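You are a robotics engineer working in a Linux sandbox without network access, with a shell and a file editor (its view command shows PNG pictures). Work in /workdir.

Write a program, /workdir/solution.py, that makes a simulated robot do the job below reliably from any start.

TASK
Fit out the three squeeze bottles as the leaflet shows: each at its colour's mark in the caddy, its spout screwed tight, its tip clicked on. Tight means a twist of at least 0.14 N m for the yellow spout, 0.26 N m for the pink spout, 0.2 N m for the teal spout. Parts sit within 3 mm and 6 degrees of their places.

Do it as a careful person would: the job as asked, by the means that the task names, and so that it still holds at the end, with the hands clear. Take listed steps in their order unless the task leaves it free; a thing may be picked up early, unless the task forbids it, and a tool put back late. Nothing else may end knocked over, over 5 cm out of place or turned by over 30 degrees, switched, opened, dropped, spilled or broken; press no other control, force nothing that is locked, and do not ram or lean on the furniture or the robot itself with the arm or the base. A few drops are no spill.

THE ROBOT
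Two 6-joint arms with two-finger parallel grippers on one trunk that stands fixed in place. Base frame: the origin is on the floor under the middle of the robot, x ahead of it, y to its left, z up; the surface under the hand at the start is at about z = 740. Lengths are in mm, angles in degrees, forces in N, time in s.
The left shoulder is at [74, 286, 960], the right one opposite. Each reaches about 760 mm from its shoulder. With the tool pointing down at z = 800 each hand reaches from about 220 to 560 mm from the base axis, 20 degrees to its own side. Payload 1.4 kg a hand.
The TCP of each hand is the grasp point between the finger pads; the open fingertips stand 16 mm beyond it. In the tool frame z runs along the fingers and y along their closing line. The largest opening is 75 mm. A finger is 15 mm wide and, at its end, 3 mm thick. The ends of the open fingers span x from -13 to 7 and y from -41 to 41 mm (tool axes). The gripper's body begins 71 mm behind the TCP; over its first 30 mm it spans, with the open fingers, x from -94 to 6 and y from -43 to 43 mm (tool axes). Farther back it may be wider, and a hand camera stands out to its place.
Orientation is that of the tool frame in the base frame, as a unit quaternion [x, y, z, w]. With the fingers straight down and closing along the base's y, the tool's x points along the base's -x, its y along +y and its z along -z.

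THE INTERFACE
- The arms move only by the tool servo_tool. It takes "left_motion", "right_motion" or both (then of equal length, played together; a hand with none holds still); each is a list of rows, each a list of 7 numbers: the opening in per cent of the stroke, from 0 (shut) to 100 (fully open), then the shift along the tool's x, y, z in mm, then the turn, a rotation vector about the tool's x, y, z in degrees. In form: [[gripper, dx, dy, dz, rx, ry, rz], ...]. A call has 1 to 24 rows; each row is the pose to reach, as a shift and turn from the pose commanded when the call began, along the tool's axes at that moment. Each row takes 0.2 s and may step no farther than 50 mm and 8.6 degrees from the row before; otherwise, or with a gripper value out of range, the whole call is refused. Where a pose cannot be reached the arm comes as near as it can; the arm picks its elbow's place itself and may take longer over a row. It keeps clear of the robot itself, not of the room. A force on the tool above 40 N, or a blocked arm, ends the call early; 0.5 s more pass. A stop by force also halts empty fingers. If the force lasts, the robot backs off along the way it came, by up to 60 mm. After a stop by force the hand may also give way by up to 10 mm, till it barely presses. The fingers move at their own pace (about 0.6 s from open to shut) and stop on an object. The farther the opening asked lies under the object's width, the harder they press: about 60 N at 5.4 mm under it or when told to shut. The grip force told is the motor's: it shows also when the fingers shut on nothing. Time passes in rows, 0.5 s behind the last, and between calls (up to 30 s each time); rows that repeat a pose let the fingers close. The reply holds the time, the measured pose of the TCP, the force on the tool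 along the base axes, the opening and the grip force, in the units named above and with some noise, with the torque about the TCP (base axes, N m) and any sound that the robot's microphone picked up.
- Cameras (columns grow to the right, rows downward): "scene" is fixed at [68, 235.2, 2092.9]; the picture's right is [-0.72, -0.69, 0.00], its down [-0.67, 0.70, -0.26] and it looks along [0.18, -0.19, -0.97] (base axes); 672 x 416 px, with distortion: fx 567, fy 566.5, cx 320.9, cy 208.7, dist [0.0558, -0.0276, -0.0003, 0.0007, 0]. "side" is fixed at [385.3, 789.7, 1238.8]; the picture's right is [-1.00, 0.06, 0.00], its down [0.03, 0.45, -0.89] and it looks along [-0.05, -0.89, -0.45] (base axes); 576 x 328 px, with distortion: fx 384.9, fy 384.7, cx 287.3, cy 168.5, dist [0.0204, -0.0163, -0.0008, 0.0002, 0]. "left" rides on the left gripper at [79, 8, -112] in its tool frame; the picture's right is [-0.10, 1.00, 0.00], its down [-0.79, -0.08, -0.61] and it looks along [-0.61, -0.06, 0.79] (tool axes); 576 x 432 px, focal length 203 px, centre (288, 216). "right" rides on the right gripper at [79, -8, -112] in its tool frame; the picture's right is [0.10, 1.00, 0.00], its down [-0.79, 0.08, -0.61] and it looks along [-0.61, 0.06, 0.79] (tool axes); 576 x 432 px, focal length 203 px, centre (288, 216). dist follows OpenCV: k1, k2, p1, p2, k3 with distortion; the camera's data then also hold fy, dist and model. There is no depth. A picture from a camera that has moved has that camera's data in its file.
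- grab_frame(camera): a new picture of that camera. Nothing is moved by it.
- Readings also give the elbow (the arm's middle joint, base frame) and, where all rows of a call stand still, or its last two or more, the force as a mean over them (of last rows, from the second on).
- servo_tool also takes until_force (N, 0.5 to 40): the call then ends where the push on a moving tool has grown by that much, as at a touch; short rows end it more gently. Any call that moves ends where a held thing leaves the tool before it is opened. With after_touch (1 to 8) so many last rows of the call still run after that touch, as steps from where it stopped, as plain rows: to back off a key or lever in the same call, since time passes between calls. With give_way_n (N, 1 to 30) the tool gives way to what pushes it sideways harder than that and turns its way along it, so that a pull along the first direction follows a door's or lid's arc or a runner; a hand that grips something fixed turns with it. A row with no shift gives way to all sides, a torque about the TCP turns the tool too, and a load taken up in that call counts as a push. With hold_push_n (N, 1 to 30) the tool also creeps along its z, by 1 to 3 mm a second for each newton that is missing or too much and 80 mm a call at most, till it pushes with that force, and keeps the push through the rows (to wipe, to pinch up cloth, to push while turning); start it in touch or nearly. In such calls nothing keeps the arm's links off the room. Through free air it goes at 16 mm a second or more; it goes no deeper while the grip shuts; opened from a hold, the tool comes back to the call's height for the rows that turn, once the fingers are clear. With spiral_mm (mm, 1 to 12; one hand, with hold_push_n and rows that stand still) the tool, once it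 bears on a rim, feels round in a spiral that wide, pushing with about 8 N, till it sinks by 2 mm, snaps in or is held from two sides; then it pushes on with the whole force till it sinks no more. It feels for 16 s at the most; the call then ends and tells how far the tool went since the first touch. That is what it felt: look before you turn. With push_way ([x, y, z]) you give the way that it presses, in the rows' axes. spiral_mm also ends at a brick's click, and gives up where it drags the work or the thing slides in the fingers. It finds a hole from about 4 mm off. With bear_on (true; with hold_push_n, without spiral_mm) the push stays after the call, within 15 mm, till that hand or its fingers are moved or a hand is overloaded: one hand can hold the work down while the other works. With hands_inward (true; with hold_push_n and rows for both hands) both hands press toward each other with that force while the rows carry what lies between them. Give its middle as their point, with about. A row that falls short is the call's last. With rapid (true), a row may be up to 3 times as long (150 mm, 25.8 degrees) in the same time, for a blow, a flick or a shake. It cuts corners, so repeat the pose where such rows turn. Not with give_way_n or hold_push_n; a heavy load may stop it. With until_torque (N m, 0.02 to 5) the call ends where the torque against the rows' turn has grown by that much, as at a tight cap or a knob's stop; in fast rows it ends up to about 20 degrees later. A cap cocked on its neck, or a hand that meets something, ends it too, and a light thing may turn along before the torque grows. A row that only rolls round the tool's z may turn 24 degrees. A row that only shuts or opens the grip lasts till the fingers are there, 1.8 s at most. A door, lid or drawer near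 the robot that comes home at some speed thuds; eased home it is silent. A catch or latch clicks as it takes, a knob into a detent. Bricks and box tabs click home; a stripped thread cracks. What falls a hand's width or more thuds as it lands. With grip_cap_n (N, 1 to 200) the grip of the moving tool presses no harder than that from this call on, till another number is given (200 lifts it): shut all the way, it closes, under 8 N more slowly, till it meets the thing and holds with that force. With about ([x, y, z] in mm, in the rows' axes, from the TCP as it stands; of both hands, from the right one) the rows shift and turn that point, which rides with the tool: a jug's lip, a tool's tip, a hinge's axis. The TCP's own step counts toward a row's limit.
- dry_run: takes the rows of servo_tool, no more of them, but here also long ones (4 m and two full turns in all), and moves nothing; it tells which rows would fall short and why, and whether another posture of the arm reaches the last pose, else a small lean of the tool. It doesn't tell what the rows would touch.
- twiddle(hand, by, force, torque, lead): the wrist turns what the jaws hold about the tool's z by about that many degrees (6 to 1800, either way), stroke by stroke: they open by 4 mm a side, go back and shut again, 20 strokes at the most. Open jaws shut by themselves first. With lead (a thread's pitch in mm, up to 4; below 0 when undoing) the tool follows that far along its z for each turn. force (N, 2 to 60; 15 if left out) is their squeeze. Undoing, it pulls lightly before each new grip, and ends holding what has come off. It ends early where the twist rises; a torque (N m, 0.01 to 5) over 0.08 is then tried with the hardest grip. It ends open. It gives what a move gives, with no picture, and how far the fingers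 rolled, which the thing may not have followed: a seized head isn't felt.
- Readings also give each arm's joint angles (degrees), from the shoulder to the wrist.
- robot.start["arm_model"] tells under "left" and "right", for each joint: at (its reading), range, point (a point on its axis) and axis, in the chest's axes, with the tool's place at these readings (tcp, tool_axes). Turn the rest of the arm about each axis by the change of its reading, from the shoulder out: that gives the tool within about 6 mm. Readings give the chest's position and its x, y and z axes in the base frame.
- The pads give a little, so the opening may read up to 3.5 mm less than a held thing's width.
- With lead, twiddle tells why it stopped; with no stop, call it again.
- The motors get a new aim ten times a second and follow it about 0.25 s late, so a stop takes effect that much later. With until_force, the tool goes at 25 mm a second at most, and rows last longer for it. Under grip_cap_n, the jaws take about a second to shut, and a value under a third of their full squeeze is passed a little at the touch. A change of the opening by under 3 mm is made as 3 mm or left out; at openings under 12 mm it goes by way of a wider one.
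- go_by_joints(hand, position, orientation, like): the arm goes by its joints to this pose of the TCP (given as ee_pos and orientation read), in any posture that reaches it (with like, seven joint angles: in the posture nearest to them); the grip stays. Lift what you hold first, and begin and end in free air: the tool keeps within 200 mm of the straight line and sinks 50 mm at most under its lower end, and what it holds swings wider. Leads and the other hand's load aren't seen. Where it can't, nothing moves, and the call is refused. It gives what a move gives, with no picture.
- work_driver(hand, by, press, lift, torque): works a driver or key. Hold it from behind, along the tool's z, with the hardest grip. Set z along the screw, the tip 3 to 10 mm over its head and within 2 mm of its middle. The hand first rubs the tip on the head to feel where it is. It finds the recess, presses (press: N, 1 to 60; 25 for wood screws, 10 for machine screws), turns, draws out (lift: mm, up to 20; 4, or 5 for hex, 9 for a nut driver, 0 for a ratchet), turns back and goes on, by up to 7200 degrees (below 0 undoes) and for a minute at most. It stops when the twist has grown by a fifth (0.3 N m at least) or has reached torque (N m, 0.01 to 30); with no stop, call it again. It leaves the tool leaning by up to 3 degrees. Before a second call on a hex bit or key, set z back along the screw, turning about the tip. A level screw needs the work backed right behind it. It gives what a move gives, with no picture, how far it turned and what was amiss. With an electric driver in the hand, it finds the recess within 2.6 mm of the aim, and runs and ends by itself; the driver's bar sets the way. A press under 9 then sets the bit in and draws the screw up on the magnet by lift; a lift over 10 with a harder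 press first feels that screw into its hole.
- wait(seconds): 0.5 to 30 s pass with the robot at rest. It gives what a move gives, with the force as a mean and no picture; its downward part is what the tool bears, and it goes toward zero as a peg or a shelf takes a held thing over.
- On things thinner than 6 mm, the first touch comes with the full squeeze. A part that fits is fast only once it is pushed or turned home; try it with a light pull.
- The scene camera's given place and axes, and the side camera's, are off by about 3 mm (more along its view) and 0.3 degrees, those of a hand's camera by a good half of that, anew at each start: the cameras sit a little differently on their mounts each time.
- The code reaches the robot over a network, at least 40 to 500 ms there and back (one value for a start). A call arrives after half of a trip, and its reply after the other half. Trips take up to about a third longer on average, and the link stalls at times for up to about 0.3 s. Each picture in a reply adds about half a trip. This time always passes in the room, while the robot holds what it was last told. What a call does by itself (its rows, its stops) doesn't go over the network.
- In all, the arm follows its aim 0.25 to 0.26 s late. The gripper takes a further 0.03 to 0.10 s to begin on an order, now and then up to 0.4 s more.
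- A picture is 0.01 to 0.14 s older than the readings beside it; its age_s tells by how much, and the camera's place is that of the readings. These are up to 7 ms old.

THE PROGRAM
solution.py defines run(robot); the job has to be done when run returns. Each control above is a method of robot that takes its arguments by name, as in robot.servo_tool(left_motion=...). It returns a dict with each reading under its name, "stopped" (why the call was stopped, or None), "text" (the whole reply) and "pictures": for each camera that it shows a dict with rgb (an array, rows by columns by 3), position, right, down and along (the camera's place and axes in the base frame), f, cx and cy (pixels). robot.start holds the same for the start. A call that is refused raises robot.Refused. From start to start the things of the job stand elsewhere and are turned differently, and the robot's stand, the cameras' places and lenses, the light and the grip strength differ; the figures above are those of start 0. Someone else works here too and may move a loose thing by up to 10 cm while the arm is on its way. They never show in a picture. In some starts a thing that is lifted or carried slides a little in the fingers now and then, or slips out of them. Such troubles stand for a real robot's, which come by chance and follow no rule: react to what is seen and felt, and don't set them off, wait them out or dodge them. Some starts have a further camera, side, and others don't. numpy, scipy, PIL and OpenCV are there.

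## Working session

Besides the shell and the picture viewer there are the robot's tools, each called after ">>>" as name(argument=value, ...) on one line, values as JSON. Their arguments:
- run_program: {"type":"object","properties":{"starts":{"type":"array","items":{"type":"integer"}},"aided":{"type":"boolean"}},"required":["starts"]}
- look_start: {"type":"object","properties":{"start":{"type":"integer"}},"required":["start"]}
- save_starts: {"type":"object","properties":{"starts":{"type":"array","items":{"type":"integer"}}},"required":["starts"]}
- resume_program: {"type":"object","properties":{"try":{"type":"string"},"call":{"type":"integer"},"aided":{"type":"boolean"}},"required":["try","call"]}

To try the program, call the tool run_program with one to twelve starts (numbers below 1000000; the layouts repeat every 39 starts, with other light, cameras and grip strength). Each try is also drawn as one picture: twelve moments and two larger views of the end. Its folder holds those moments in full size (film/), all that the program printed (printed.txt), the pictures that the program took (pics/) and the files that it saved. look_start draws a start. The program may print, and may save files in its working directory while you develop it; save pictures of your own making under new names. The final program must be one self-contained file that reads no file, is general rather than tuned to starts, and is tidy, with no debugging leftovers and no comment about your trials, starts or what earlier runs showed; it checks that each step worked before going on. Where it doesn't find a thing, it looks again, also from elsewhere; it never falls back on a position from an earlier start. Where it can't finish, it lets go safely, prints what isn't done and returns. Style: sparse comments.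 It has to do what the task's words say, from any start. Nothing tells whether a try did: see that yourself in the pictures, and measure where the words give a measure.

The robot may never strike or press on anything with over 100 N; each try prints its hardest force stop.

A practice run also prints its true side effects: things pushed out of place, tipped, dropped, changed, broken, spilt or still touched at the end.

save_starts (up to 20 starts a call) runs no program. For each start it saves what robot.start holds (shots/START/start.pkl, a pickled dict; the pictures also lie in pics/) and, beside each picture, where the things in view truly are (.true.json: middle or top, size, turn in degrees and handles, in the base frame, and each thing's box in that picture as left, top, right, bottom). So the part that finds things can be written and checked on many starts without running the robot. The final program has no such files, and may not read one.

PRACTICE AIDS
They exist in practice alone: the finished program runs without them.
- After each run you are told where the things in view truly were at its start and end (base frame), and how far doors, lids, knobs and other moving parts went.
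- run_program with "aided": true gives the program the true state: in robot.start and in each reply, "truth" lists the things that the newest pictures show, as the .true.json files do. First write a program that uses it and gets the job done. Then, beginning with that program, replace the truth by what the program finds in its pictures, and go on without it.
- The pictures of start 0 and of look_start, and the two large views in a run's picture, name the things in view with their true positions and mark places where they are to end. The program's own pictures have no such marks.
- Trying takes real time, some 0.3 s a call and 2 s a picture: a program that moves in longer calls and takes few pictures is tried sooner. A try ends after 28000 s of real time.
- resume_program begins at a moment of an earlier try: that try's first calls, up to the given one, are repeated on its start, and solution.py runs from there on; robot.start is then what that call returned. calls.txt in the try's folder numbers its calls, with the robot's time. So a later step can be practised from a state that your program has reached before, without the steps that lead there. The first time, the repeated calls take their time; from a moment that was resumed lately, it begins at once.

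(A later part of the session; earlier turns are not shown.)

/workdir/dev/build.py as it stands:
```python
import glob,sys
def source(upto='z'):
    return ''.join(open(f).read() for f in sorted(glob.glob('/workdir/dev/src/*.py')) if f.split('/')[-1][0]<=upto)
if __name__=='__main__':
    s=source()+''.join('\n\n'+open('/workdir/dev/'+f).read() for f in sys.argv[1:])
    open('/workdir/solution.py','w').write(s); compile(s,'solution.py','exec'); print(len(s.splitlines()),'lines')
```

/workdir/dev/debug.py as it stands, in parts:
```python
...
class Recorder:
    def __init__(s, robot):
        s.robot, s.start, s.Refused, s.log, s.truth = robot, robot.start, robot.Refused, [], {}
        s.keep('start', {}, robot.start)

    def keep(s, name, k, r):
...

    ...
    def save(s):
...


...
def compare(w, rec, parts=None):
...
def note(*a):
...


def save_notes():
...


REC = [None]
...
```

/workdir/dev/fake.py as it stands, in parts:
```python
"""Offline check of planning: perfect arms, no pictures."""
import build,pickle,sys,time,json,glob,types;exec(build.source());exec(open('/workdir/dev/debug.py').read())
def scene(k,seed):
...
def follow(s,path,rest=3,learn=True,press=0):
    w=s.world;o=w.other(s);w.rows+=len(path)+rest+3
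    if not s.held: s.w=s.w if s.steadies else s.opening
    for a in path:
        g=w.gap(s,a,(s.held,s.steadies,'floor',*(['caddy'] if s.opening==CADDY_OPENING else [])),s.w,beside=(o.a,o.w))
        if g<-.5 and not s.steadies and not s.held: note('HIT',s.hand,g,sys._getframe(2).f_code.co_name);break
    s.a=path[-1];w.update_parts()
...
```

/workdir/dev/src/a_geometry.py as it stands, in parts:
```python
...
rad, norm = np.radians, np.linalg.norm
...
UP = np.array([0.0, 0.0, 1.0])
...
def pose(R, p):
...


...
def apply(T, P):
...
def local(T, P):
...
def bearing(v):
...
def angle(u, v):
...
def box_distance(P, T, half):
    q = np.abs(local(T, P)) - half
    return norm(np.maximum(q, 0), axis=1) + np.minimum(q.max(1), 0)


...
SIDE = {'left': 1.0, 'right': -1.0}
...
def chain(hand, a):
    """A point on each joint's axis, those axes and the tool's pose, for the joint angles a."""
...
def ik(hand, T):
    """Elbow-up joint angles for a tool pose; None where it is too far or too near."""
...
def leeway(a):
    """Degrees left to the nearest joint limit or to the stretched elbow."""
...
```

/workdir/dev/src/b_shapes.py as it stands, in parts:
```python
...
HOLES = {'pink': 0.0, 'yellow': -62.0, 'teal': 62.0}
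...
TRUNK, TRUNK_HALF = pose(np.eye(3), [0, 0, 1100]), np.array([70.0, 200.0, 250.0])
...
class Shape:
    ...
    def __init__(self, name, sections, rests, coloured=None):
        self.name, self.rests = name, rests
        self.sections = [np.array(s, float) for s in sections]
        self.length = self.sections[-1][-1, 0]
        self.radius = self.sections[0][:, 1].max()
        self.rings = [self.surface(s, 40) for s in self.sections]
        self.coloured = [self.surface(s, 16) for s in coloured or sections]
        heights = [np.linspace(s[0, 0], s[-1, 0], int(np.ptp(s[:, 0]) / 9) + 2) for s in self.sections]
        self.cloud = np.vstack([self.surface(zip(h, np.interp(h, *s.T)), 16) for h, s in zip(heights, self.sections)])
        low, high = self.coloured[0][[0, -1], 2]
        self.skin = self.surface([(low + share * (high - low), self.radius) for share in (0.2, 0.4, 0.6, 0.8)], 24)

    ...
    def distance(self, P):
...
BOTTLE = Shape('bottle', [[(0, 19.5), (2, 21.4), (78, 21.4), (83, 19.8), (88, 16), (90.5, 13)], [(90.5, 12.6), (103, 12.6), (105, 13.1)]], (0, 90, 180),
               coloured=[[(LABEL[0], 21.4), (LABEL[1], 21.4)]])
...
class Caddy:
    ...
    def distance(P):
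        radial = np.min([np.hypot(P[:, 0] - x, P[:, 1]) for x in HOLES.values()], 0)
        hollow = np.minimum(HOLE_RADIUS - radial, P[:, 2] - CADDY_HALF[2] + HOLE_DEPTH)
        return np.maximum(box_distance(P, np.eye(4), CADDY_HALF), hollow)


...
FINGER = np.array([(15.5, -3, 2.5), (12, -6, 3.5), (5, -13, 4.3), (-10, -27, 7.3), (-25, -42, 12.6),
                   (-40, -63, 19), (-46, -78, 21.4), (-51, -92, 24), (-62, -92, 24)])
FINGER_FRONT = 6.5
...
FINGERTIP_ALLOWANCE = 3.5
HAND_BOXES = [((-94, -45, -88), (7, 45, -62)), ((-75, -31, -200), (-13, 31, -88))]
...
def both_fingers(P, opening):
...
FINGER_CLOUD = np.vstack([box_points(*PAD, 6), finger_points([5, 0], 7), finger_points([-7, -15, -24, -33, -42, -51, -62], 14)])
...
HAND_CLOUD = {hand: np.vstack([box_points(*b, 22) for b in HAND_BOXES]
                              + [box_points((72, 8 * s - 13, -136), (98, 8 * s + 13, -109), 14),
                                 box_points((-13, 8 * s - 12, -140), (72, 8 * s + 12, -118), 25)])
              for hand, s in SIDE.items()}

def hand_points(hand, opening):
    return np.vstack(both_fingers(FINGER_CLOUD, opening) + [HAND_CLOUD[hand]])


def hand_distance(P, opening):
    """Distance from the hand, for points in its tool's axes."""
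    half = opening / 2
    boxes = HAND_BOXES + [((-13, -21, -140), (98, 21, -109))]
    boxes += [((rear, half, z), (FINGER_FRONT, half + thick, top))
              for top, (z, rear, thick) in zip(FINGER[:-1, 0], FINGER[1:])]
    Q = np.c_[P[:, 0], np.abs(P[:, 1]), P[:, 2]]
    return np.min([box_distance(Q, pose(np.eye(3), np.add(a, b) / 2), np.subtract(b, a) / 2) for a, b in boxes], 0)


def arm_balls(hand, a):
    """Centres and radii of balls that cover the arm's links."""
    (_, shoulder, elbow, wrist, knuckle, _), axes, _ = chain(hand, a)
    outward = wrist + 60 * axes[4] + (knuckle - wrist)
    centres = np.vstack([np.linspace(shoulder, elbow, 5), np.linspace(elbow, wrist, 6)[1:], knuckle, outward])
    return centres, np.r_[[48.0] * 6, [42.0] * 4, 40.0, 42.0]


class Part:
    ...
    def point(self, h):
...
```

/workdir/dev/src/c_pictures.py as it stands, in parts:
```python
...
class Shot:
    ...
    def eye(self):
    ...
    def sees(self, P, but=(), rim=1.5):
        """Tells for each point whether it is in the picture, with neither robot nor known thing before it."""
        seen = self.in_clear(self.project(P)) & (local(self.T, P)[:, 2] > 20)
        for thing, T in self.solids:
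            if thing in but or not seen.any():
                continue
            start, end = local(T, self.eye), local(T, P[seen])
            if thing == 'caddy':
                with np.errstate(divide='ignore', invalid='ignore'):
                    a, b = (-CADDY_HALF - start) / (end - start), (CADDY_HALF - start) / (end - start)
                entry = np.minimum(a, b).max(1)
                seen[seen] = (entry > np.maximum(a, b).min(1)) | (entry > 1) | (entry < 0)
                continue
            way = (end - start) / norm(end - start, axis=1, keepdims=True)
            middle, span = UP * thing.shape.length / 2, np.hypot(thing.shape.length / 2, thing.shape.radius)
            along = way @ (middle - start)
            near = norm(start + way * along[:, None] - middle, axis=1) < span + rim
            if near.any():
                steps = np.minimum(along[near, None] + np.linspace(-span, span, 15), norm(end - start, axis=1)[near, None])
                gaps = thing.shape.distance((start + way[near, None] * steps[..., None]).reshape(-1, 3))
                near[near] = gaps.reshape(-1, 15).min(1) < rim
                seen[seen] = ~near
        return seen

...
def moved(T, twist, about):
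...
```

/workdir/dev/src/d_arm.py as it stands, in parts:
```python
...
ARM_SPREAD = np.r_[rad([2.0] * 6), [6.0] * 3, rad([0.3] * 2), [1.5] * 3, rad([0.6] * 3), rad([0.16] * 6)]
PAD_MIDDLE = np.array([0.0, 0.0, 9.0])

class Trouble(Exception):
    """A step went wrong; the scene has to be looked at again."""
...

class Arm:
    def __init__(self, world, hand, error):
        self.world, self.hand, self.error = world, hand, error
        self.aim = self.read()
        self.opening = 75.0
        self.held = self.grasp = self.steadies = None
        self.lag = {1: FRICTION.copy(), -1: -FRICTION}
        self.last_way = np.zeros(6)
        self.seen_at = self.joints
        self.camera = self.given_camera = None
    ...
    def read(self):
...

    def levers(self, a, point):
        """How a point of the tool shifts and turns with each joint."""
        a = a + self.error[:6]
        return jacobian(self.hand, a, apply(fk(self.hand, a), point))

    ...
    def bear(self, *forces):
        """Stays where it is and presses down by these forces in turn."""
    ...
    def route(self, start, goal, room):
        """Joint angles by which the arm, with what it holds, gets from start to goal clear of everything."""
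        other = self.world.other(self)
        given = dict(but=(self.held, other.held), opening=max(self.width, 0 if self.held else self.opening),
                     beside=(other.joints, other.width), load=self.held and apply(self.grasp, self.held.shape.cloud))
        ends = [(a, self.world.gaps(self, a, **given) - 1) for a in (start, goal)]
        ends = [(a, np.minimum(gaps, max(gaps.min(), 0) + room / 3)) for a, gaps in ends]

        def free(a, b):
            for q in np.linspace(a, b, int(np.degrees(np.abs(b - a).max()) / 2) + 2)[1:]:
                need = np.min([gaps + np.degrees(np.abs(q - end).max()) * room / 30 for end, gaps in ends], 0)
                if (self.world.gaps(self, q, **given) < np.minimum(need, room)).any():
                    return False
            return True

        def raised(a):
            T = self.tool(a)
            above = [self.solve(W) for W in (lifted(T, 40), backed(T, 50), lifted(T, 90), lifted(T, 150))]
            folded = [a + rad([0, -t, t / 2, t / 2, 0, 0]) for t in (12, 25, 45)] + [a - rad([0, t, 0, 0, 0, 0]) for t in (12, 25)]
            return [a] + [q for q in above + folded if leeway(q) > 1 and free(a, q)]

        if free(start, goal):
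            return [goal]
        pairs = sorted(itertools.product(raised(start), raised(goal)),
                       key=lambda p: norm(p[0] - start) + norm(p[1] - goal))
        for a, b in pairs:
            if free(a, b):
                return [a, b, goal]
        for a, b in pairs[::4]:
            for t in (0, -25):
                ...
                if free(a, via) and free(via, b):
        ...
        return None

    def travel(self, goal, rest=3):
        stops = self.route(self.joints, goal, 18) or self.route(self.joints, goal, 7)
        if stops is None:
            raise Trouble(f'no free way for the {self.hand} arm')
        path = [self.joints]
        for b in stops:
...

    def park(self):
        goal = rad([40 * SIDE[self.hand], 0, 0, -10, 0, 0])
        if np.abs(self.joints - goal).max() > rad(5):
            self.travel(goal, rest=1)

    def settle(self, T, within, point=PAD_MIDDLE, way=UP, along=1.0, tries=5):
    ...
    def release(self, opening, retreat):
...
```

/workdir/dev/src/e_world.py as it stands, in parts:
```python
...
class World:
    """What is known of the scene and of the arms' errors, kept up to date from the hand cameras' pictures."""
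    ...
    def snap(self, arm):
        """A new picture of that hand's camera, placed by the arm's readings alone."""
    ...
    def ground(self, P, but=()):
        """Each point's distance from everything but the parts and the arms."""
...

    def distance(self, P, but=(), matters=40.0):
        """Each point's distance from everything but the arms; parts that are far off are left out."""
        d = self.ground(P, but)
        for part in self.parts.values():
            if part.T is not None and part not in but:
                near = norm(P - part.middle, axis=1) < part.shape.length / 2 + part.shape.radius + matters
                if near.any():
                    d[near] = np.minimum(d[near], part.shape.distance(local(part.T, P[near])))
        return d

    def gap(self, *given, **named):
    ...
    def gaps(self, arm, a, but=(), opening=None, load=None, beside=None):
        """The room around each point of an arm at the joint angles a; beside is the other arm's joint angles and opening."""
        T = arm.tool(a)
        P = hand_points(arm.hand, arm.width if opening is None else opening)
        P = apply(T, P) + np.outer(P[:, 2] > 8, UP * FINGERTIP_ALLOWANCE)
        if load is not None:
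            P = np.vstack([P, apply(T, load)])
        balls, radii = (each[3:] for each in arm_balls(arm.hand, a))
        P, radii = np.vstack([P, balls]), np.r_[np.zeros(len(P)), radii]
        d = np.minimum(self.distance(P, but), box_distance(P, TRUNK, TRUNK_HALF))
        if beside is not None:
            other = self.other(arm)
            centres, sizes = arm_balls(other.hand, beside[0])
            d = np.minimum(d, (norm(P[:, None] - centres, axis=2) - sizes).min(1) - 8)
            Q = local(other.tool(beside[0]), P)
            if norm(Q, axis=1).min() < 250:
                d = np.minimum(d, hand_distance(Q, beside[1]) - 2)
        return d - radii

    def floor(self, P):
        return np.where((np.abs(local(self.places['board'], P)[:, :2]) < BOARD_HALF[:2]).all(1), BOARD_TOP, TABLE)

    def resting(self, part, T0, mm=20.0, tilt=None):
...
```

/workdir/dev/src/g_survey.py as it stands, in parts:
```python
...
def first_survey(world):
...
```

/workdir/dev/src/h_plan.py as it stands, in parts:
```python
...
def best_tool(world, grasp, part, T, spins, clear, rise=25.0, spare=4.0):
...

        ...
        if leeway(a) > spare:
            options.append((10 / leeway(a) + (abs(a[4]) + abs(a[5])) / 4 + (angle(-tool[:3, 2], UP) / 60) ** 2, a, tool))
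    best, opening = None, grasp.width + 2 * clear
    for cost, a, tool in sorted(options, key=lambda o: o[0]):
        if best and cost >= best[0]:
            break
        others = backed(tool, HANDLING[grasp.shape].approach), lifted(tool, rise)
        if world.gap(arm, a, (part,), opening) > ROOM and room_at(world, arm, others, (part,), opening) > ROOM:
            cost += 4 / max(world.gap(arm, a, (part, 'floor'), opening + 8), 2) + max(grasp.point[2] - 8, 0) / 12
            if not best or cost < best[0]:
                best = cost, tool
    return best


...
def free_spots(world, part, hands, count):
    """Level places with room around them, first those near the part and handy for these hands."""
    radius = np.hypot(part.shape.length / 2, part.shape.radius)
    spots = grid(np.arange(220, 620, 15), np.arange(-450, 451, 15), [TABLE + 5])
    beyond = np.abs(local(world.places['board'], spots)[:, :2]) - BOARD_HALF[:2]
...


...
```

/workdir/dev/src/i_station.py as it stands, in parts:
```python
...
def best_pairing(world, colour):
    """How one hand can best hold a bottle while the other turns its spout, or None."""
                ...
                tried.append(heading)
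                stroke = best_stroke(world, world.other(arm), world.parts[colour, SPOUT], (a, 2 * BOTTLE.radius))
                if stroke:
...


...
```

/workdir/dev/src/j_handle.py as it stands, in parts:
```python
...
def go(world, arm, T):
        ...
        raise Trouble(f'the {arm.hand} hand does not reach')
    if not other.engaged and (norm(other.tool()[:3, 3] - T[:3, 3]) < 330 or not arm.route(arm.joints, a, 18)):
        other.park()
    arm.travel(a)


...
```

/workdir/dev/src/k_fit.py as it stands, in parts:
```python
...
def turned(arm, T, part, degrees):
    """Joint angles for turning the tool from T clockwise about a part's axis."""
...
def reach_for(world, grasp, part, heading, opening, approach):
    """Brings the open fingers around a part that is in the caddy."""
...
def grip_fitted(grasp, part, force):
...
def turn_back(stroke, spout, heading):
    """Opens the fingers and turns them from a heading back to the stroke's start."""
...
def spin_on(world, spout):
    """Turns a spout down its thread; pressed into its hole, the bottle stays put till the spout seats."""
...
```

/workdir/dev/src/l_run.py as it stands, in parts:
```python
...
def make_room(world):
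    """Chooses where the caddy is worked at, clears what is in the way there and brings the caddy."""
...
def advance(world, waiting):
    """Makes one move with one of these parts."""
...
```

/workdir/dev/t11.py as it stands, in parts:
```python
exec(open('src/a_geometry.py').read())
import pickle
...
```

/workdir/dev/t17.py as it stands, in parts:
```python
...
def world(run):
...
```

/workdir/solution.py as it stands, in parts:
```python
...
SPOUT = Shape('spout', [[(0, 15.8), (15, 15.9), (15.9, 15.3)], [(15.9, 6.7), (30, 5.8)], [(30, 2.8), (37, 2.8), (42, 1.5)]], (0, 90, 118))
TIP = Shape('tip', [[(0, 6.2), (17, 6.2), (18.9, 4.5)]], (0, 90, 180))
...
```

```bash
cd /workdir/dev/src; python - <<'E'
def sub(p,a,b,n=1):
    s=open(p).read(); assert s.count(a)>=1,(p,a); open(p,'w').write(s.replace(a,b))
sub('a_geometry.py','''    q = np.abs(local(T, P)) - half
    return norm(np.maximum(q, 0), axis=1) + np.minimum(q.max(1), 0)
''','''    q = np.abs(T[:3, :3].T @ P.T - (T[:3, 3] @ T[:3, :3])[:, None]) - half[:, None]
    return np.sqrt((np.maximum(q, 0) ** 2).sum(0)) + np.minimum(q.max(0), 0)


def distances(A, B):
    """From each point of A to each point of B."""
    return np.sqrt(np.abs((A * A) @ np.ones((3, 1)) + (B * B) @ np.ones(3) - 2 * A @ B.T))
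''')
sub('b_shapes.py','''        self.rings = [''','''        self.span = np.hypot(self.length / 2, self.radius)
        self.rings = [''')
sub('b_shapes.py','''def hand_points(hand, opening):
    return np.vstack(both_fingers(FINGER_CLOUD, opening) + [HAND_CLOUD[hand]])
''','''def hand_points(hand, opening):
    return np.concatenate(both_fingers(FINGER_CLOUD, opening) + [HAND_CLOUD[hand]])
''')
sub('b_shapes.py','''    half = opening / 2
    boxes = HAND_BOXES + [((-13, -21, -140), (98, 21, -109))]
    boxes += [((rear, half, z), (FINGER_FRONT, half + thick, top))
              for top, (z, rear, thick) in zip(FINGER[:-1, 0], FINGER[1:])]
    Q = np.c_[P[:, 0], np.abs(P[:, 1]), P[:, 2]]
    return np.min([box_distance(Q, pose(np.eye(3), np.add(a, b) / 2), np.subtract(b, a) / 2) for a, b in boxes], 0)
''','''    boxes = HAND_BOXES + [((-13, -21, -140), (98, 21, -109))]
    boxes += [((rear, opening / 2, z), (FINGER_FRONT, opening / 2 + thick, top))
              for top, (z, rear, thick) in zip(FINGER[:-1, 0], FINGER[1:])]
    low, high = np.transpose(boxes, (1, 2, 0))[..., None]
    Q = np.array([P[:, 0], np.abs(P[:, 1]), P[:, 2]])[:, None]
    q = np.maximum(low - Q, Q - high)
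    return (np.sqrt((np.maximum(q, 0) ** 2).sum(0)) + np.minimum(q.max(0), 0)).min(0)
''')
sub('b_shapes.py','''def arm_balls(hand, a):
    """Centres and radii of balls that cover the arm's links."""
    (_, shoulder, elbow, wrist, knuckle, _), axes, _ = chain(hand, a)
    outward = wrist + 60 * axes[4] + (knuckle - wrist)
    centres = np.vstack([np.linspace(shoulder, elbow, 5), np.linspace(elbow, wrist, 6)[1:], knuckle, outward])
    return centres, np.r_[[48.0] * 6, [42.0] * 4, 40.0, 42.0]
''','''BALL_RADII = np.array([48.0] * 6 + [42.0] * 4 + [40.0, 42.0])


def arm_balls(hand, a):
    """Centres and radii of balls that cover the arm's links."""
    (_, shoulder, elbow, wrist, knuckle, _), axes, _ = chain(hand, a)
    steps = np.arange(5)[:, None]
    return np.concatenate([shoulder + (elbow - shoulder) * steps / 4, elbow + (wrist - elbow) * (steps + 1) / 5,
                           [knuckle, knuckle + 60 * axes[4]]]), BALL_RADII
''')
sub('b_shapes.py','''        radial = np.min([np.hypot(P[:, 0] - x, P[:, 1]) for x in HOLES.values()], 0)
''','''        radial = np.hypot(np.minimum(np.abs(P[:, 0]), np.abs(np.abs(P[:, 0]) - HOLES['teal'])), P[:, 1])
''')
sub('c_pictures.py',"np.hypot(thing.shape.length / 2, thing.shape.radius)","thing.shape.span")
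sub('h_plan.py',"np.hypot(part.shape.length / 2, part.shape.radius)","part.shape.span")
sub('e_world.py','''    def distance(self, P, but=(), matters=40.0):
        """Each point's distance from everything but the arms; parts that are far off are left out."""
        d = self.ground(P, but)
        for part in self.parts.values():
            if part.T is not None and part not in but:
                near = norm(P - part.middle, axis=1) < part.shape.length / 2 + part.shape.radius + matters
                if near.any():
                    d[near] = np.minimum(d[near], part.shape.distance(local(part.T, P[near])))
        return d
''','''    def distance(self, P, but=()):
        """Each point's distance from everything but the arms; parts that are far off count as balls."""
        parts = [part for part in self.parts.values() if part.T is not None and part not in but]
        rough = distances(np.reshape([part.middle for part in parts], (-1, 3)), P) - [[part.shape.span] for part in parts]
        for i in np.flatnonzero(rough.min(1) < 30):
            near = rough[i] < 30
            rough[i, near] = parts[i].shape.distance(local(parts[i].T, P[near]))
        return np.minimum(self.ground(P, but), rough.min(0, initial=np.inf))
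''')
sub('e_world.py',"- [[part.shape.span] for part in parts]","\n        rough -= np.array([part.shape.span for part in parts])[:, None]")
sub('e_world.py',"P) \n        rough -=","P)\n        rough -=")
sub('e_world.py','''        P = apply(T, P) + np.outer(P[:, 2] > 8, UP * FINGERTIP_ALLOWANCE)
        if load is not None:
            P = np.vstack([P, apply(T, load)])
        balls, radii = (each[3:] for each in arm_balls(arm.hand, a))
        P, radii = np.vstack([P, balls]), np.r_[np.zeros(len(P)), radii]
        d = np.minimum(self.distance(P, but), box_distance(P, TRUNK, TRUNK_HALF))
        if beside is not None:
            other = self.other(arm)
            centres, sizes = arm_balls(other.hand, beside[0])
            d = np.minimum(d, (norm(P[:, None] - centres, axis=2) - sizes).min(1) - 8)
            Q = local(other.tool(beside[0]), P)
            if norm(Q, axis=1).min() < 250:
                d = np.minimum(d, hand_distance(Q, beside[1]) - 2)
        return d - radii
''','''        balls, radii = (each[3:] for each in arm_balls(arm.hand, a))
        P = np.concatenate([apply(T, P) + np.outer(P[:, 2] > 8, UP * FINGERTIP_ALLOWANCE),
                            apply(T, np.zeros((0, 3)) if load is None else load), balls])
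        d = np.minimum(self.distance(P, but), box_distance(P, TRUNK, TRUNK_HALF))
        if beside is not None:
            centres, sizes, tool, width = beside
            d = np.minimum(d, (distances(centres, P) - sizes[:, None]).min(0) - 8)
            rough = distances(apply(tool, [[0, 0, -90]]), P)[0] - 135
            near = rough < 70
            if near.any():
                rough[near] = hand_distance(local(tool, P[near]), width) - 2
            d = np.minimum(d, rough)
        d[-len(radii):] -= radii
        return d
''')
sub('e_world.py',"beside is the other arm's joint angles and opening.","beside is the other arm's body.")
sub('d_arm.py','''    def levers(self''','''    def body(self, a=None, width=None):
        """What the other arm has to keep clear of."""
        a = self.joints if a is None else a
        return *arm_balls(self.hand, a), self.tool(a), width or self.width

    def levers(self''')
sub('d_arm.py',"beside=(other.joints, other.width)","beside=other.body()")
sub('d_arm.py','''            for q in np.linspace(a, b, int(np.degrees(np.abs(b - a).max()) / 2) + 2)[1:]:
                need = np.min([gaps + np.degrees(np.abs(q - end).max()) * room / 30 for end, gaps in ends], 0)
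                if (self.world.gaps(self, q, **given) < np.minimum(need, room)).any():
                    return False
            return True
''','''            sweep, share, spare = np.abs(b - a) @ LEVER_LENGTHS + 1, 0.0, 0.0
            while share < 1:
                share = min(share + max(spare, 24) / sweep, 1.0)
                q = a + (b - a) * share
                need = np.minimum(*[gaps + np.degrees(np.abs(q - end).max()) * room / 30 for end, gaps in ends])
                spare = (self.world.gaps(self, q, **given) - np.minimum(need, room)).min()
                if spare < 0:
                    return False
            return True
''')
sub('d_arm.py',"PAD_MIDDLE =","LEVER_LENGTHS = np.array([500.0, 550, 400, 240, 180, 120])\nPAD_MIDDLE =")
sub('d_arm.py','''        stops = self.route(self.joints, goal, 18) or self.route(self.joints, goal, 7)
        if stops is None:
            raise Trouble(f'no free way for the {self.hand} arm')
''','''        other = self.world.other(self)
        stops = self.route(self.joints, goal, 18)
        if not stops and make_way and other.park():
            stops = self.route(self.joints, goal, 18)
        stops = stops or self.route(self.joints, goal, 7)
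        if not stops:
            note('NO WAY', np.degrees(self.joints), np.degrees(goal))
            raise Trouble(f'no free way for the {self.hand} arm')
''')
sub('d_arm.py',"def travel(self, goal, rest=3):","def travel(self, goal, rest=3, make_way=True):")
sub('d_arm.py','''        goal = rad([40 * SIDE[self.hand], 0, 0, -10, 0, 0])
        if np.abs(self.joints - goal).max() > rad(5):
            self.travel(goal, rest=1)
''','''        """Folds a free arm out of the way; tells whether it moved."""
        goal = rad([40 * SIDE[self.hand], 0, 0, -10, 0, 0])
        if self.engaged or np.abs(self.joints - goal).max() < rad(5):
            return False
        self.travel(goal, rest=1, make_way=False)
        return True
''')
sub('j_handle.py','''    if not other.engaged and (norm(other.tool()[:3, 3] - T[:3, 3]) < 330 or not arm.route(arm.joints, a, 18)):
''','''    if norm(other.tool()[:3, 3] - T[:3, 3]) < 330:
''')
sub('i_station.py',"(a, 2 * BOTTLE.radius))","arm.body(a, 2 * BOTTLE.radius))")
sub('h_plan.py','''    best, opening = None, grasp.width + 2 * clear
    for cost, a, tool in sorted(options, key=lambda o: o[0]):
        if best and cost >= best[0]:
            break
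''','''    found, opening = [], grasp.width + 2 * clear
    for cost, a, tool in sorted(options, key=lambda o: o[0]):
        if len(found) == 4 or any(cost + 0.25 > other for other, _ in found):
            break
''')
sub('h_plan.py','''            cost += 4 / max(world.gap(arm, a, (part, 'floor'), opening + 8), 2) + max(grasp.point[2] - 8, 0) / 12
            if not best or cost < best[0]:
                best = cost, tool
    return best
''','''            found.append((cost + 4 / max(world.gap(arm, a, (part, 'floor'), opening + 8), 2), tool))
    return min(found, key=lambda f: f[0], default=None)
''')
sub('h_plan.py',"options.append((10 / leeway(a) + (abs(a[4]) + abs(a[5])) / 4 + (angle(-tool[:3, 2], UP) / 60) ** 2, a, tool))",
"""awkward = (abs(a[4]) + abs(a[5])) / 4 + (angle(-tool[:3, 2], UP) / 60) ** 2 + max(grasp.point[2] - 8, 0) / 12
            options.append((10 / leeway(a) + awkward, a, tool))""")
sub('../fake.py',"beside=(o.a,o.w)","beside=o.body()")
E
cd ..; export OMP_NUM_THREADS=1; timeout 550 python -m cProfile -s tottime fake.py 0 0 2>&1 | cut -c1-130 | sed -n '1,22p' | grep -v "^$"; tail -3 out/f0_0.txt
```

```text
0 FAIL no free way for the left arm cpu 48 rows 3214 pics 81 (array([390, -25, 767]), -30, np.float64(3.9)) pb pbL-50 ybL0 tbL20 p
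         16994015 function calls (16953985 primitive calls) in 51.226 seconds
   Ordered by: internal time
   ncalls  tottime  percall  cumtime  percall filename:lineno(function)
   130852    3.939    0.000    5.115    0.000 <string>:123(box_distance)
   691873    2.388    0.000    2.388    0.000 {method 'reduce' of 'numpy.ufunc' objects}
    57187    2.229    0.000    3.704    0.000 <string>:171(ik)
    49466    2.188    0.000    2.613    0.000 <string>:128(distances)
   800637    2.143    0.000    2.964    0.000 _twodim_base_impl.py:176(eye)
    39264    2.100    0.000    3.460    0.000 <string>:233(distance)
    57692    1.963    0.000    4.760    0.000 <string>:146(chain)
  1232371    1.958    0.000    1.958    0.000 {built-in method numpy.array}
    26560    1.761    0.000   14.882    0.001 <string>:1095(distance)
    87338    1.599    0.000    2.153    0.000 _index_tricks_impl.py:344(__getitem__)
   194544    1.421    0.000    1.511    0.000 <string>:63(apply)
    26551    1.383    0.000   29.245    0.001 <string>:1108(gaps)
   326824    1.223    0.000    1.927    0.000 <string>:48(rz)
   532799    1.172    0.000    3.086    0.000 <string>:53(pose)
   239032    0.984    0.000    1.838    0.000 _linalg.py:2623(norm)
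    28337    0.960    0.000    3.288    0.000 <string>:308(arm_balls)
down pink tip 0.00 740.00 90.00
MOVE pink tip last left -56 [ 2.5  0.  12.5] [220  52 758] l34 > [380 -31 898] l-56 cost 4.28 call  
NO WAY [-61.   33.3  19.4 -43.9   3.  -25.8] [-44.9   9.2  60.2 -91.9 -22.4 -36.8]
```

```bash
cd /workdir/dev/src; cat > ../ed.py <<'E'
def sub(p,a,b):
    p=p if '/' in p else '/workdir/dev/src/'+p
    s=open(p).read(); assert s.count(a)>=1,(p,a); open(p,'w').write(s.replace(a,b))
def between(p,a,b,new):
    """Replaces from the start of a up to (not including) b."""
    p=p if '/' in p else '/workdir/dev/src/'+p
    s=open(p).read(); i=s.index(a); j=s.index(b,i+1) if b else len(s); open(p,'w').write(s[:i]+new+s[j:])
E
cd ..; python - <<'E'
from ed import *
between('d_arm.py',"        for a, b in pairs[::4]:","    def travel",'''        return search_way([[start, a] for a in near_start], [[goal, b] for b in near_goal], free) if room < 10 else None

''')
sub('d_arm.py','''        pairs = sorted(itertools.product(raised(start), raised(goal)),
                       key=lambda p: norm(p[0] - start) + norm(p[1] - goal))
        for a, b in pairs:
''','''        near_start, near_goal = raised(start), raised(goal)
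        for a, b in sorted(itertools.product(near_start, near_goal), key=lambda p: norm(p[0] - start) + norm(p[1] - goal)):
''')
sub('d_arm.py','''class Arm:
''','''def search_way(from_start, from_goal, free):
    """Grows ways from both ends at random till two of them can be joined."""
    random = np.random.default_rng(0)
    ends = np.array([from_start[0][0], from_goal[0][0]])
    for ways, others in [(from_start, from_goal), (from_goal, from_start)] * 400:
        aim = random.uniform(ends.min(0) - rad([35, 50, 40, 40, 40, 30]), ends.max(0) + rad([35, 0, 20, 40, 40, 30]))
        way = min(ways, key=lambda way: norm(way[-1] - aim))
        a = way[-1] + (aim - way[-1]) * min(1, 0.5 / norm(aim - way[-1]))
        if leeway(a) > 1 and free(way[-1], a):
            ways.append(way + [a])
            other = min(others, key=lambda way: norm(way[-1] - a))
            if free(a, other[-1]):
                return (ways[-1] + other[::-1])[::1 if ways is from_start else -1][1:]
    return None


class Arm:
''')
sub('h_plan.py',"np.arange(220, 620, 15)","np.arange(235, 620, 15)")
E
export OMP_NUM_THREADS=1; (timeout 570 python fake.py 0 0 1 2 3 4 5 6 7 8 9 > out/a.txt 2>&1 &  timeout 570 python fake.py 0 34 31 37 26 36 12 18 30 33 16 > out/b.txt 2>&1; wait); cat out/a.txt out/b.txt | sed 's/array//; s/np.float64//'
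```

```text
0 ok cpu 63 rows 3937 pics 106 (([390, -25, 767]), -30, (3.9)) pb pbL-50 ybL0 tbL20 psL-72 ys ysR0 ts tsR8 pt ptR-56 ytR-56 tt ttR-56 []
1 FAIL no way to take the teal tip cpu 56 rows 3695 pics 95 (([410,  55, 767]), 22, (3.5)) pt pbL-40 ybL-10 tbL0 ps psL0 ysR-56 tsL-48 pt ptR-56 yt ytR-56 []
2 ok cpu 42 rows 3875 pics 92 (([450,  70, 767]), 15, (3.9)) tt pbL10 ybL10 tbR-40 psL-64 ysR-64 tsR-40 ptL-64 ytL16 tt ttL-56 []
3 FAIL no way to take the teal tip cpu 55 rows 4108 pics 96 (([450,  40, 767]), 22, (4.0)) yt pb pbL-40 ybL20 tbL-10 psR-72 ysR-40 ts tsL-64 ptL-56 yt ytL-56 []
4 FAIL no way to take the pink tip cpu 45 rows 3532 pics 87 (([443, -59, 767]), 99, (3.7)) yt pbL0 ybR-20 tbL60 ps psL-64 ysR-48 tsR-56 yt ytR-56 ttR-64 []
5 FAIL no way to take the pink tip cpu 110 rows 4818 pics 150 (([400,  40, 767]), 22, (4.2)) tt tt tt tt tt tt tt tt tt tt tt tt pbL60 ybL10 tb tbR-50 psL-32 ys ysL0 tsR-56 ytL-72 tt ttR-56 []
6 FAIL no way to take the teal tip cpu 71 rows 4318 pics 140 (([370, -70, 767]), -22, (3.5)) ps ts tt tt tt tt tt tt tt tt tt tt pbL10 ybL20 tbL0 psL8 ys ysR-64 tsR0 ptR-72 ytL-56 []
34 FAIL no place for the caddy lets both hands work cpu 36 rows 0 pics 0 None  []
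31 ok cpu 60 rows 4557 pics 112 (([370,  55, 767]), 22, (4.0)) yt pb pbR-50 ybL0 tbL0 psR-56 ysR-48 ts tsR-64 pt ptR-56 yt ytR-56 tt ttR-56 []
37 FAIL no way to take the yellow tip cpu 75 rows 4256 pics 133 (([400, -40, 767]), -22, (3.7)) pt yt yt yt yt yt yt yt yt yt yt yt pbL10 ybL20 tbL0 psR-32 ysR-72 tsL-40 pt ptL-56 []
26 ok cpu 43 rows 3781 pics 97 (([450, -40, 767]), -22, (4.1)) yt pbL20 ybL10 tbR20 psR-40 ys ysR8 tsR-56 ptR-72 yt ytR-56 ttR-72 []
36 FAIL no way to take the teal tip cpu 39 rows 3588 pics 85 (([450, -25, 767]), -22, (4.5)) pt pbL20 ybL30 tbL0 psL-40 ysR-48 tsR-48 ptL-56 yt ytR-56 []
12 ok cpu 54 rows 4345 pics 102 (([450,  20, 767]), -22, (5.0)) yt pbL-50 ybL10 tbL-50 ps psL8 ys ysL-72 tsR-72 ptR-56 yt ytL-56 ttR-72 []
18 ok cpu 58 rows 4168 pics 107 (([450, -55, 767]), -22, (4.8)) pt tt pbL20 ybL10 tbL30 ps psR8 ys ysR-72 tsR-48 pt ptR-56 ytR-56 ttL-56 []
30 ok cpu 49 rows 4161 pics 102 (([440, -10, 767]), -22, (4.5)) pt pbL50 ybL0 tbL20 psR-40 ys ysL-64 ts tsR-8 pt ptR-56 ytR-56 ttL-72 []
33 ok cpu 57 rows 3866 pics 102 (([410,  70, 767]), 22, (3.9)) yt tt pbL0 ybL-10 tbL60 psL-72 ysR-72 ts tsL-64 ptL-80 ytL0 tt ttL-56 []
16 ok cpu 60 rows 4064 pics 97 (([430, -10, 767]), -30, (4.5)) pbL10 ybL20 tbL0 psL-48 ysR-48 ts tsL0 pt ptL-56 ytR16 tt ttL-56 []
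```

```bash
cd /workdir/dev; cat >> debug.py <<'E'


class Keep(pickle.Pickler):
    def persistent_id(s, o):
        if isinstance(o, Recorder): return 'robot'
        if isinstance(o, Shape): return o.name.upper()
        if isinstance(o, type) and globals().get(o.__name__) is o: return o.__name__
def dump(w, tag):
    reply, w.reply = w.reply, None
    with open(tag + '.pkl', 'wb') as f: Keep(f).dump((w, REC[0].truth, REC[0].base + len(REC[0].log) - 1))
    w.reply = reply; note('DUMP', tag, 'call', REC[0].base + len(REC[0].log) - 1, 't', reply['time_s']); save_notes()
def load(rec, path):
    u = type('U', (pickle.Unpickler,), {'persistent_load': lambda s, n: rec if n == 'robot' else globals()[n]})
    w, t, rec.base = u(open('/workdir/runs/' + path + '.pkl', 'rb')).load(); w.reply = rec.start; rec.truth = {**t, **rec.truth}
    for h, a in w.arms.items(): a.error = w.errors[w.SLOT[h]]
    return w
def sounds(r): return {k[-22:]: v for k, v in r.items() if v and 'allow' not in k and not k.startswith(('left_', 'right_', 'chest', 'time', 'text', 'truth', 'pictures'))}
def force(arm): r = arm.world.reply; return np.array(r.get(arm.hand + '_mean force', r[arm.hand + '_wrist_force']))
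E
python - <<'E'
from ed import *
sub('/workdir/dev/debug.py',"        s.keep('start', {}, robot.start)","        s.base = 0; REC[0] = s; s.keep('start', {}, robot.start)")
E
cat > e4.py <<'E'
def stage(w, sh):
    for i in range(9):
        waiting = [p for p in w.parts.values() if p.shape is sh and p.on_caddy is None and p.T is not None]
        if not waiting: break
        advance(w, waiting)
        for p in waiting:
            if sh is SPOUT and p.on_caddy is not None: spin_on(w, p)
            if sh is TIP and p.on_caddy is not None: dump(w, 'tip_' + p.colour)
def tight_test(w, c, limit):
    pr = best_pairing(w, c); b, s = w.parts[c, BOTTLE], w.parts[c, SPOUT]; st = pr.stroke; H, T = pr.grasp.arm, st.grasp.arm
    note('PAIR', c, pr.cost, H.hand, pr.heading, pr.grasp.lean, st.grasp.lean, st.start, st.span)
    note('miss', reach_for(w, pr.grasp, b, pr.heading, HOLD_OPENING, HOLD_APPROACH)); grip_fitted(pr.grasp, b, 30)
    note('miss', reach_for(w, st.grasp, s, st.start, TURNING_OPENING, 48))
    def tell(tag):
        r = w.reply; lag = np.degrees(ik(T.hand, T.aim) - T.joints)
        head = (tag, 'Mz', r[T.hand + '_ft_torque'][2], r[H.hand + '_ft_torque'][2], 'F', force(T).round(), force(H).round(), 'lag', lag, 'hd %.1f %.1f' % (bearing(T.tool()[:3, 1]), bearing(H.tool()[:3, 1])), sounds(r) or '')
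        w.snap(T); t = REC[0].truth; note(*head, *['%s %.1f' % (t[n]['centre'], t[n]['yaw']) for n in (str(s), c + ' squeeze bottle')])
        return abs(r[T.hand + '_ft_torque'][2]), sounds(r)
    for k in range(7):
        grip_fitted(st.grasp, s, 60); tell('grip'); done = False
        path = turned(T, T.tool(), s, st.span)
        for a in path[1:]:
            T.follow([a], rest=2, learn=False)
            m, snd = tell('step')
            if m > limit or snd: done = True; break
        T.bear(0); tell('relax')
        if done: break
        turn_back(st, s, st.start - st.span)
    T.release(46, 48); tell('off'); T.park(); H.release(HOLD_OPENING, HOLD_APPROACH)
def run(robot):
    rec = Recorder(robot)
    try:
        w = World(rec); first_survey(w); note(compare(w, rec)); make_room(w); dump(w, 'room')
        stage(w, BOTTLE); dump(w, 'bottles'); stage(w, SPOUT); dump(w, 'spouts')
        for c, limit in (('pink', .42), ('teal', .35), ('yellow', 1.0)): tight_test(w, c, limit)
        dump(w, 'tight'); stage(w, TIP)
    except Exception:
        note(traceback.format_exc()[-600:])
    finally:
        rec.save(); save_notes()
E
python build.py debug.py e4.py
```

```text
2204 lines
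```

>>> run_program(starts=[0,2,16,33], aided=true)

```text
start 0: the program ran to its end; ended at 110 s after 47 calls; force stops 0; side effects: none; picture: runs/019_start0/film.png
truly, at the start (base frame, mm): bottle caddy middle [400.0, -40.0, 767.0], turned -90.0 degrees; yellow squeeze bottle middle [454.0, 122.0, 801.0], turned -151.0 degrees; pink squeeze bottle middle [406.0, 293.0, 761.0], turned 179.0 degrees; teal squeeze bottle middle [318.0, 195.0, 801.0], turned -54.0 degrees; yellow spout middle [427.0, -355.0, 752.0], turned -172.0 degrees; yellow tip middle [343.0, -88.0, 755.0], turned 38.0 degrees; pink spout middle [291.0, -210.0, 765.0], turned -63.0 degrees; pink tip middle [267.0, 32.0, 755.0], turned 21.0 degrees; teal spout middle [431.0, -196.0, 765.0], turned 67.0 degrees; teal tip middle [287.0, -63.0, 755.0], turned 59.0 degrees; bottle board middle [365.0, -40.0, 744.0], turned -90.0 degrees; bottle leaflet middle [666.0, -72.0, 873.0], turned -105.0 degrees
truly, at the end (base frame, mm): bottle caddy middle [383.0, -26.0, 767.0], turned -20.0 degrees; yellow squeeze bottle middle [454.0, 122.0, 801.0], turned -151.0 degrees; pink squeeze bottle middle [406.0, 293.0, 761.0], turned 179.0 degrees; teal squeeze bottle middle [318.0, 195.0, 801.0], turned -54.0 degrees; yellow spout middle [427.0, -355.0, 752.0], turned -172.0 degrees; yellow tip middle [343.0, -88.0, 755.0], turned 38.0 degrees; pink spout middle [291.0, -210.0, 765.0], turned -63.0 degrees; pink tip middle [267.0, 32.0, 755.0], turned 21.0 degrees; teal spout middle [431.0, -196.0, 765.0], turned 67.0 degrees; teal tip middle [287.0, -63.0, 755.0], turned 59.0 degrees; bottle board middle [365.0, -40.0, 744.0], turned -90.0 degrees; bottle leaflet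 middle [666.0, -72.0, 873.0], turned -105.0 degrees

start 2: the program ran to its end; ended at 71 s after 26 calls; force stops 0; side effects: none; picture: runs/019_start2/film.png
truly, at the start (base frame, mm): bottle caddy middle [500.0, 60.0, 767.0], turned -90.0 degrees; yellow squeeze bottle middle [456.0, 230.0, 801.0], turned -117.0 degrees; pink squeeze bottle middle [543.0, 309.0, 801.0], turned 134.0 degrees; teal squeeze bottle middle [302.0, 309.0, 761.0], turned 91.0 degrees; yellow spout middle [458.0, -187.0, 765.0], turned -141.0 degrees; yellow tip middle [405.0, -10.0, 758.0], turned -90.0 degrees; pink spout middle [401.0, -108.0, 765.0], turned 103.0 degrees; pink tip middle [405.0, 184.0, 755.0], turned 32.0 degrees; teal spout middle [549.0, -115.0, 765.0], turned 108.0 degrees; teal tip middle [421.0, 45.0, 755.0], turned -58.0 degrees; bottle board middle [465.0, 60.0, 744.0], turned -90.0 degrees
truly, at the end (base frame, mm): bottle caddy middle [500.0, 60.0, 767.0], turned -90.0 degrees; yellow squeeze bottle middle [456.0, 230.0, 801.0], turned -117.0 degrees; pink squeeze bottle middle [543.0, 309.0, 801.0], turned 134.0 degrees; teal squeeze bottle middle [302.0, 309.0, 761.0], turned 91.0 degrees; yellow spout middle [458.0, -187.0, 765.0], turned -141.0 degrees; yellow tip middle [405.0, -10.0, 758.0], turned -90.0 degrees; pink spout middle [401.0, -108.0, 765.0], turned 103.0 degrees; pink tip middle [405.0, 184.0, 755.0], turned 32.0 degrees; teal spout middle [549.0, -115.0, 765.0], turned 108.0 degrees; teal tip middle [421.0, 45.0, 755.0], turned -58.0 degrees; bottle board middle [465.0, 60.0, 744.0], turned -90.0 degrees; bottle leaflet middle [782.0, 67.0, 873.0], turned -83.0 degrees

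start 16: the program ran to its end; ended at 337 s after 202 calls; force stops 0; side effects: sq pink spout is still touched; picture: runs/019_start16/film.png
truly, at the start (base frame, mm): bottle caddy middle [473.0, -15.0, 767.0], turned 132.0 degrees; yellow squeeze bottle middle [497.0, 147.0, 801.0], turned -174.0 degrees; pink squeeze bottle middle [521.0, 238.0, 801.0], turned -52.0 degrees; teal squeeze bottle middle [332.0, 201.0, 801.0], turned 18.0 degrees; yellow spout middle [485.0, -259.0, 765.0], turned 166.0 degrees; yellow tip middle [354.0, -62.0, 758.0], turned -92.0 degrees; pink spout middle [400.0, -201.0, 765.0], turned -111.0 degrees; pink tip middle [302.0, 60.0, 749.0], turned 151.0 degrees; teal spout middle [472.0, -157.0, 765.0], turned 62.0 degrees; teal tip middle [319.0, -43.0, 755.0], turned 56.0 degrees; bottle board middle [416.0, 6.0, 744.0], turned -92.0 degrees; bottle leaflet middle [725.0, 40.0, 873.0], turned -91.0 degrees
truly, at the end (base frame, mm): bottle caddy middle [429.0, -14.0, 767.0], turned 153.0 degrees; yellow squeeze bottle middle [484.0, -41.0, 809.0], turned 174.0 degrees; pink squeeze bottle middle [429.0, -14.0, 809.0], turned -41.0 degrees; teal squeeze bottle middle [374.0, 14.0, 809.0], turned -3.0 degrees; yellow spout middle [485.0, -257.0, 765.0], turned 77.0 degrees; yellow tip middle [354.0, -62.0, 758.0], turned -92.0 degrees; pink spout middle [434.0, -16.0, 893.0], turned 158.0 degrees; pink tip middle [302.0, 60.0, 749.0], turned 151.0 degrees; teal spout middle [474.0, -158.0, 765.0], turned -28.0 degrees; teal tip middle [320.0, -42.0, 755.0], turned 56.0 degrees; bottle board middle [416.0, 6.0, 744.0], turned -92.0 degrees; bottle leaflet middle [725.0, 40.0, 873.0], turned -91.0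 degrees

start 33: the program ran to its end; ended at 390 s after 200 calls; force stops 0; side effects: none; picture: runs/019_start33/film.png
truly, at the start (base frame, mm): bottle caddy middle [473.0, 158.0, 767.0], turned 96.0 degrees; yellow squeeze bottle middle [500.0, 296.0, 801.0], turned -93.0 degrees; pink squeeze bottle middle [500.0, 359.0, 801.0], turned 103.0 degrees; teal squeeze bottle middle [259.0, 325.0, 761.0], turned 93.0 degrees; yellow spout middle [403.0, -193.0, 752.0], turned -54.0 degrees; yellow tip middle [360.0, 44.0, 758.0], turned -90.0 degrees; pink spout middle [334.0, -81.0, 765.0], turned -105.0 degrees; pink tip middle [345.0, 211.0, 755.0], turned 35.0 degrees; teal spout middle [435.0, -25.0, 765.0], turned -76.0 degrees; teal tip middle [341.0, 78.0, 755.0], turned 11.0 degrees; bottle board middle [421.0, 114.0, 744.0], turned -90.0 degrees; bottle leaflet middle [735.0, 149.0, 873.0], turned -101.0 degrees
truly, at the end (base frame, mm): bottle caddy middle [408.0, 87.0, 767.0], turned 23.0 degrees; yellow squeeze bottle middle [350.0, 63.0, 809.0], turned -156.0 degrees; pink squeeze bottle middle [407.0, 86.0, 809.0], turned 51.0 degrees; teal squeeze bottle middle [464.0, 110.0, 809.0], turned 145.0 degrees; yellow spout middle [403.0, -193.0, 752.0], turned -54.0 degrees; yellow tip middle [293.0, 151.0, 749.0], turned -119.0 degrees; pink spout middle [336.0, -81.0, 765.0], turned -16.0 degrees; pink tip middle [346.0, 212.0, 755.0], turned 40.0 degrees; teal spout middle [438.0, -25.0, 765.0], turned 12.0 degrees; teal tip middle [224.0, 107.0, 746.0], turned 90.0 degrees; bottle board middle [421.0, 114.0, 744.0], turned -90.0 degrees
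```

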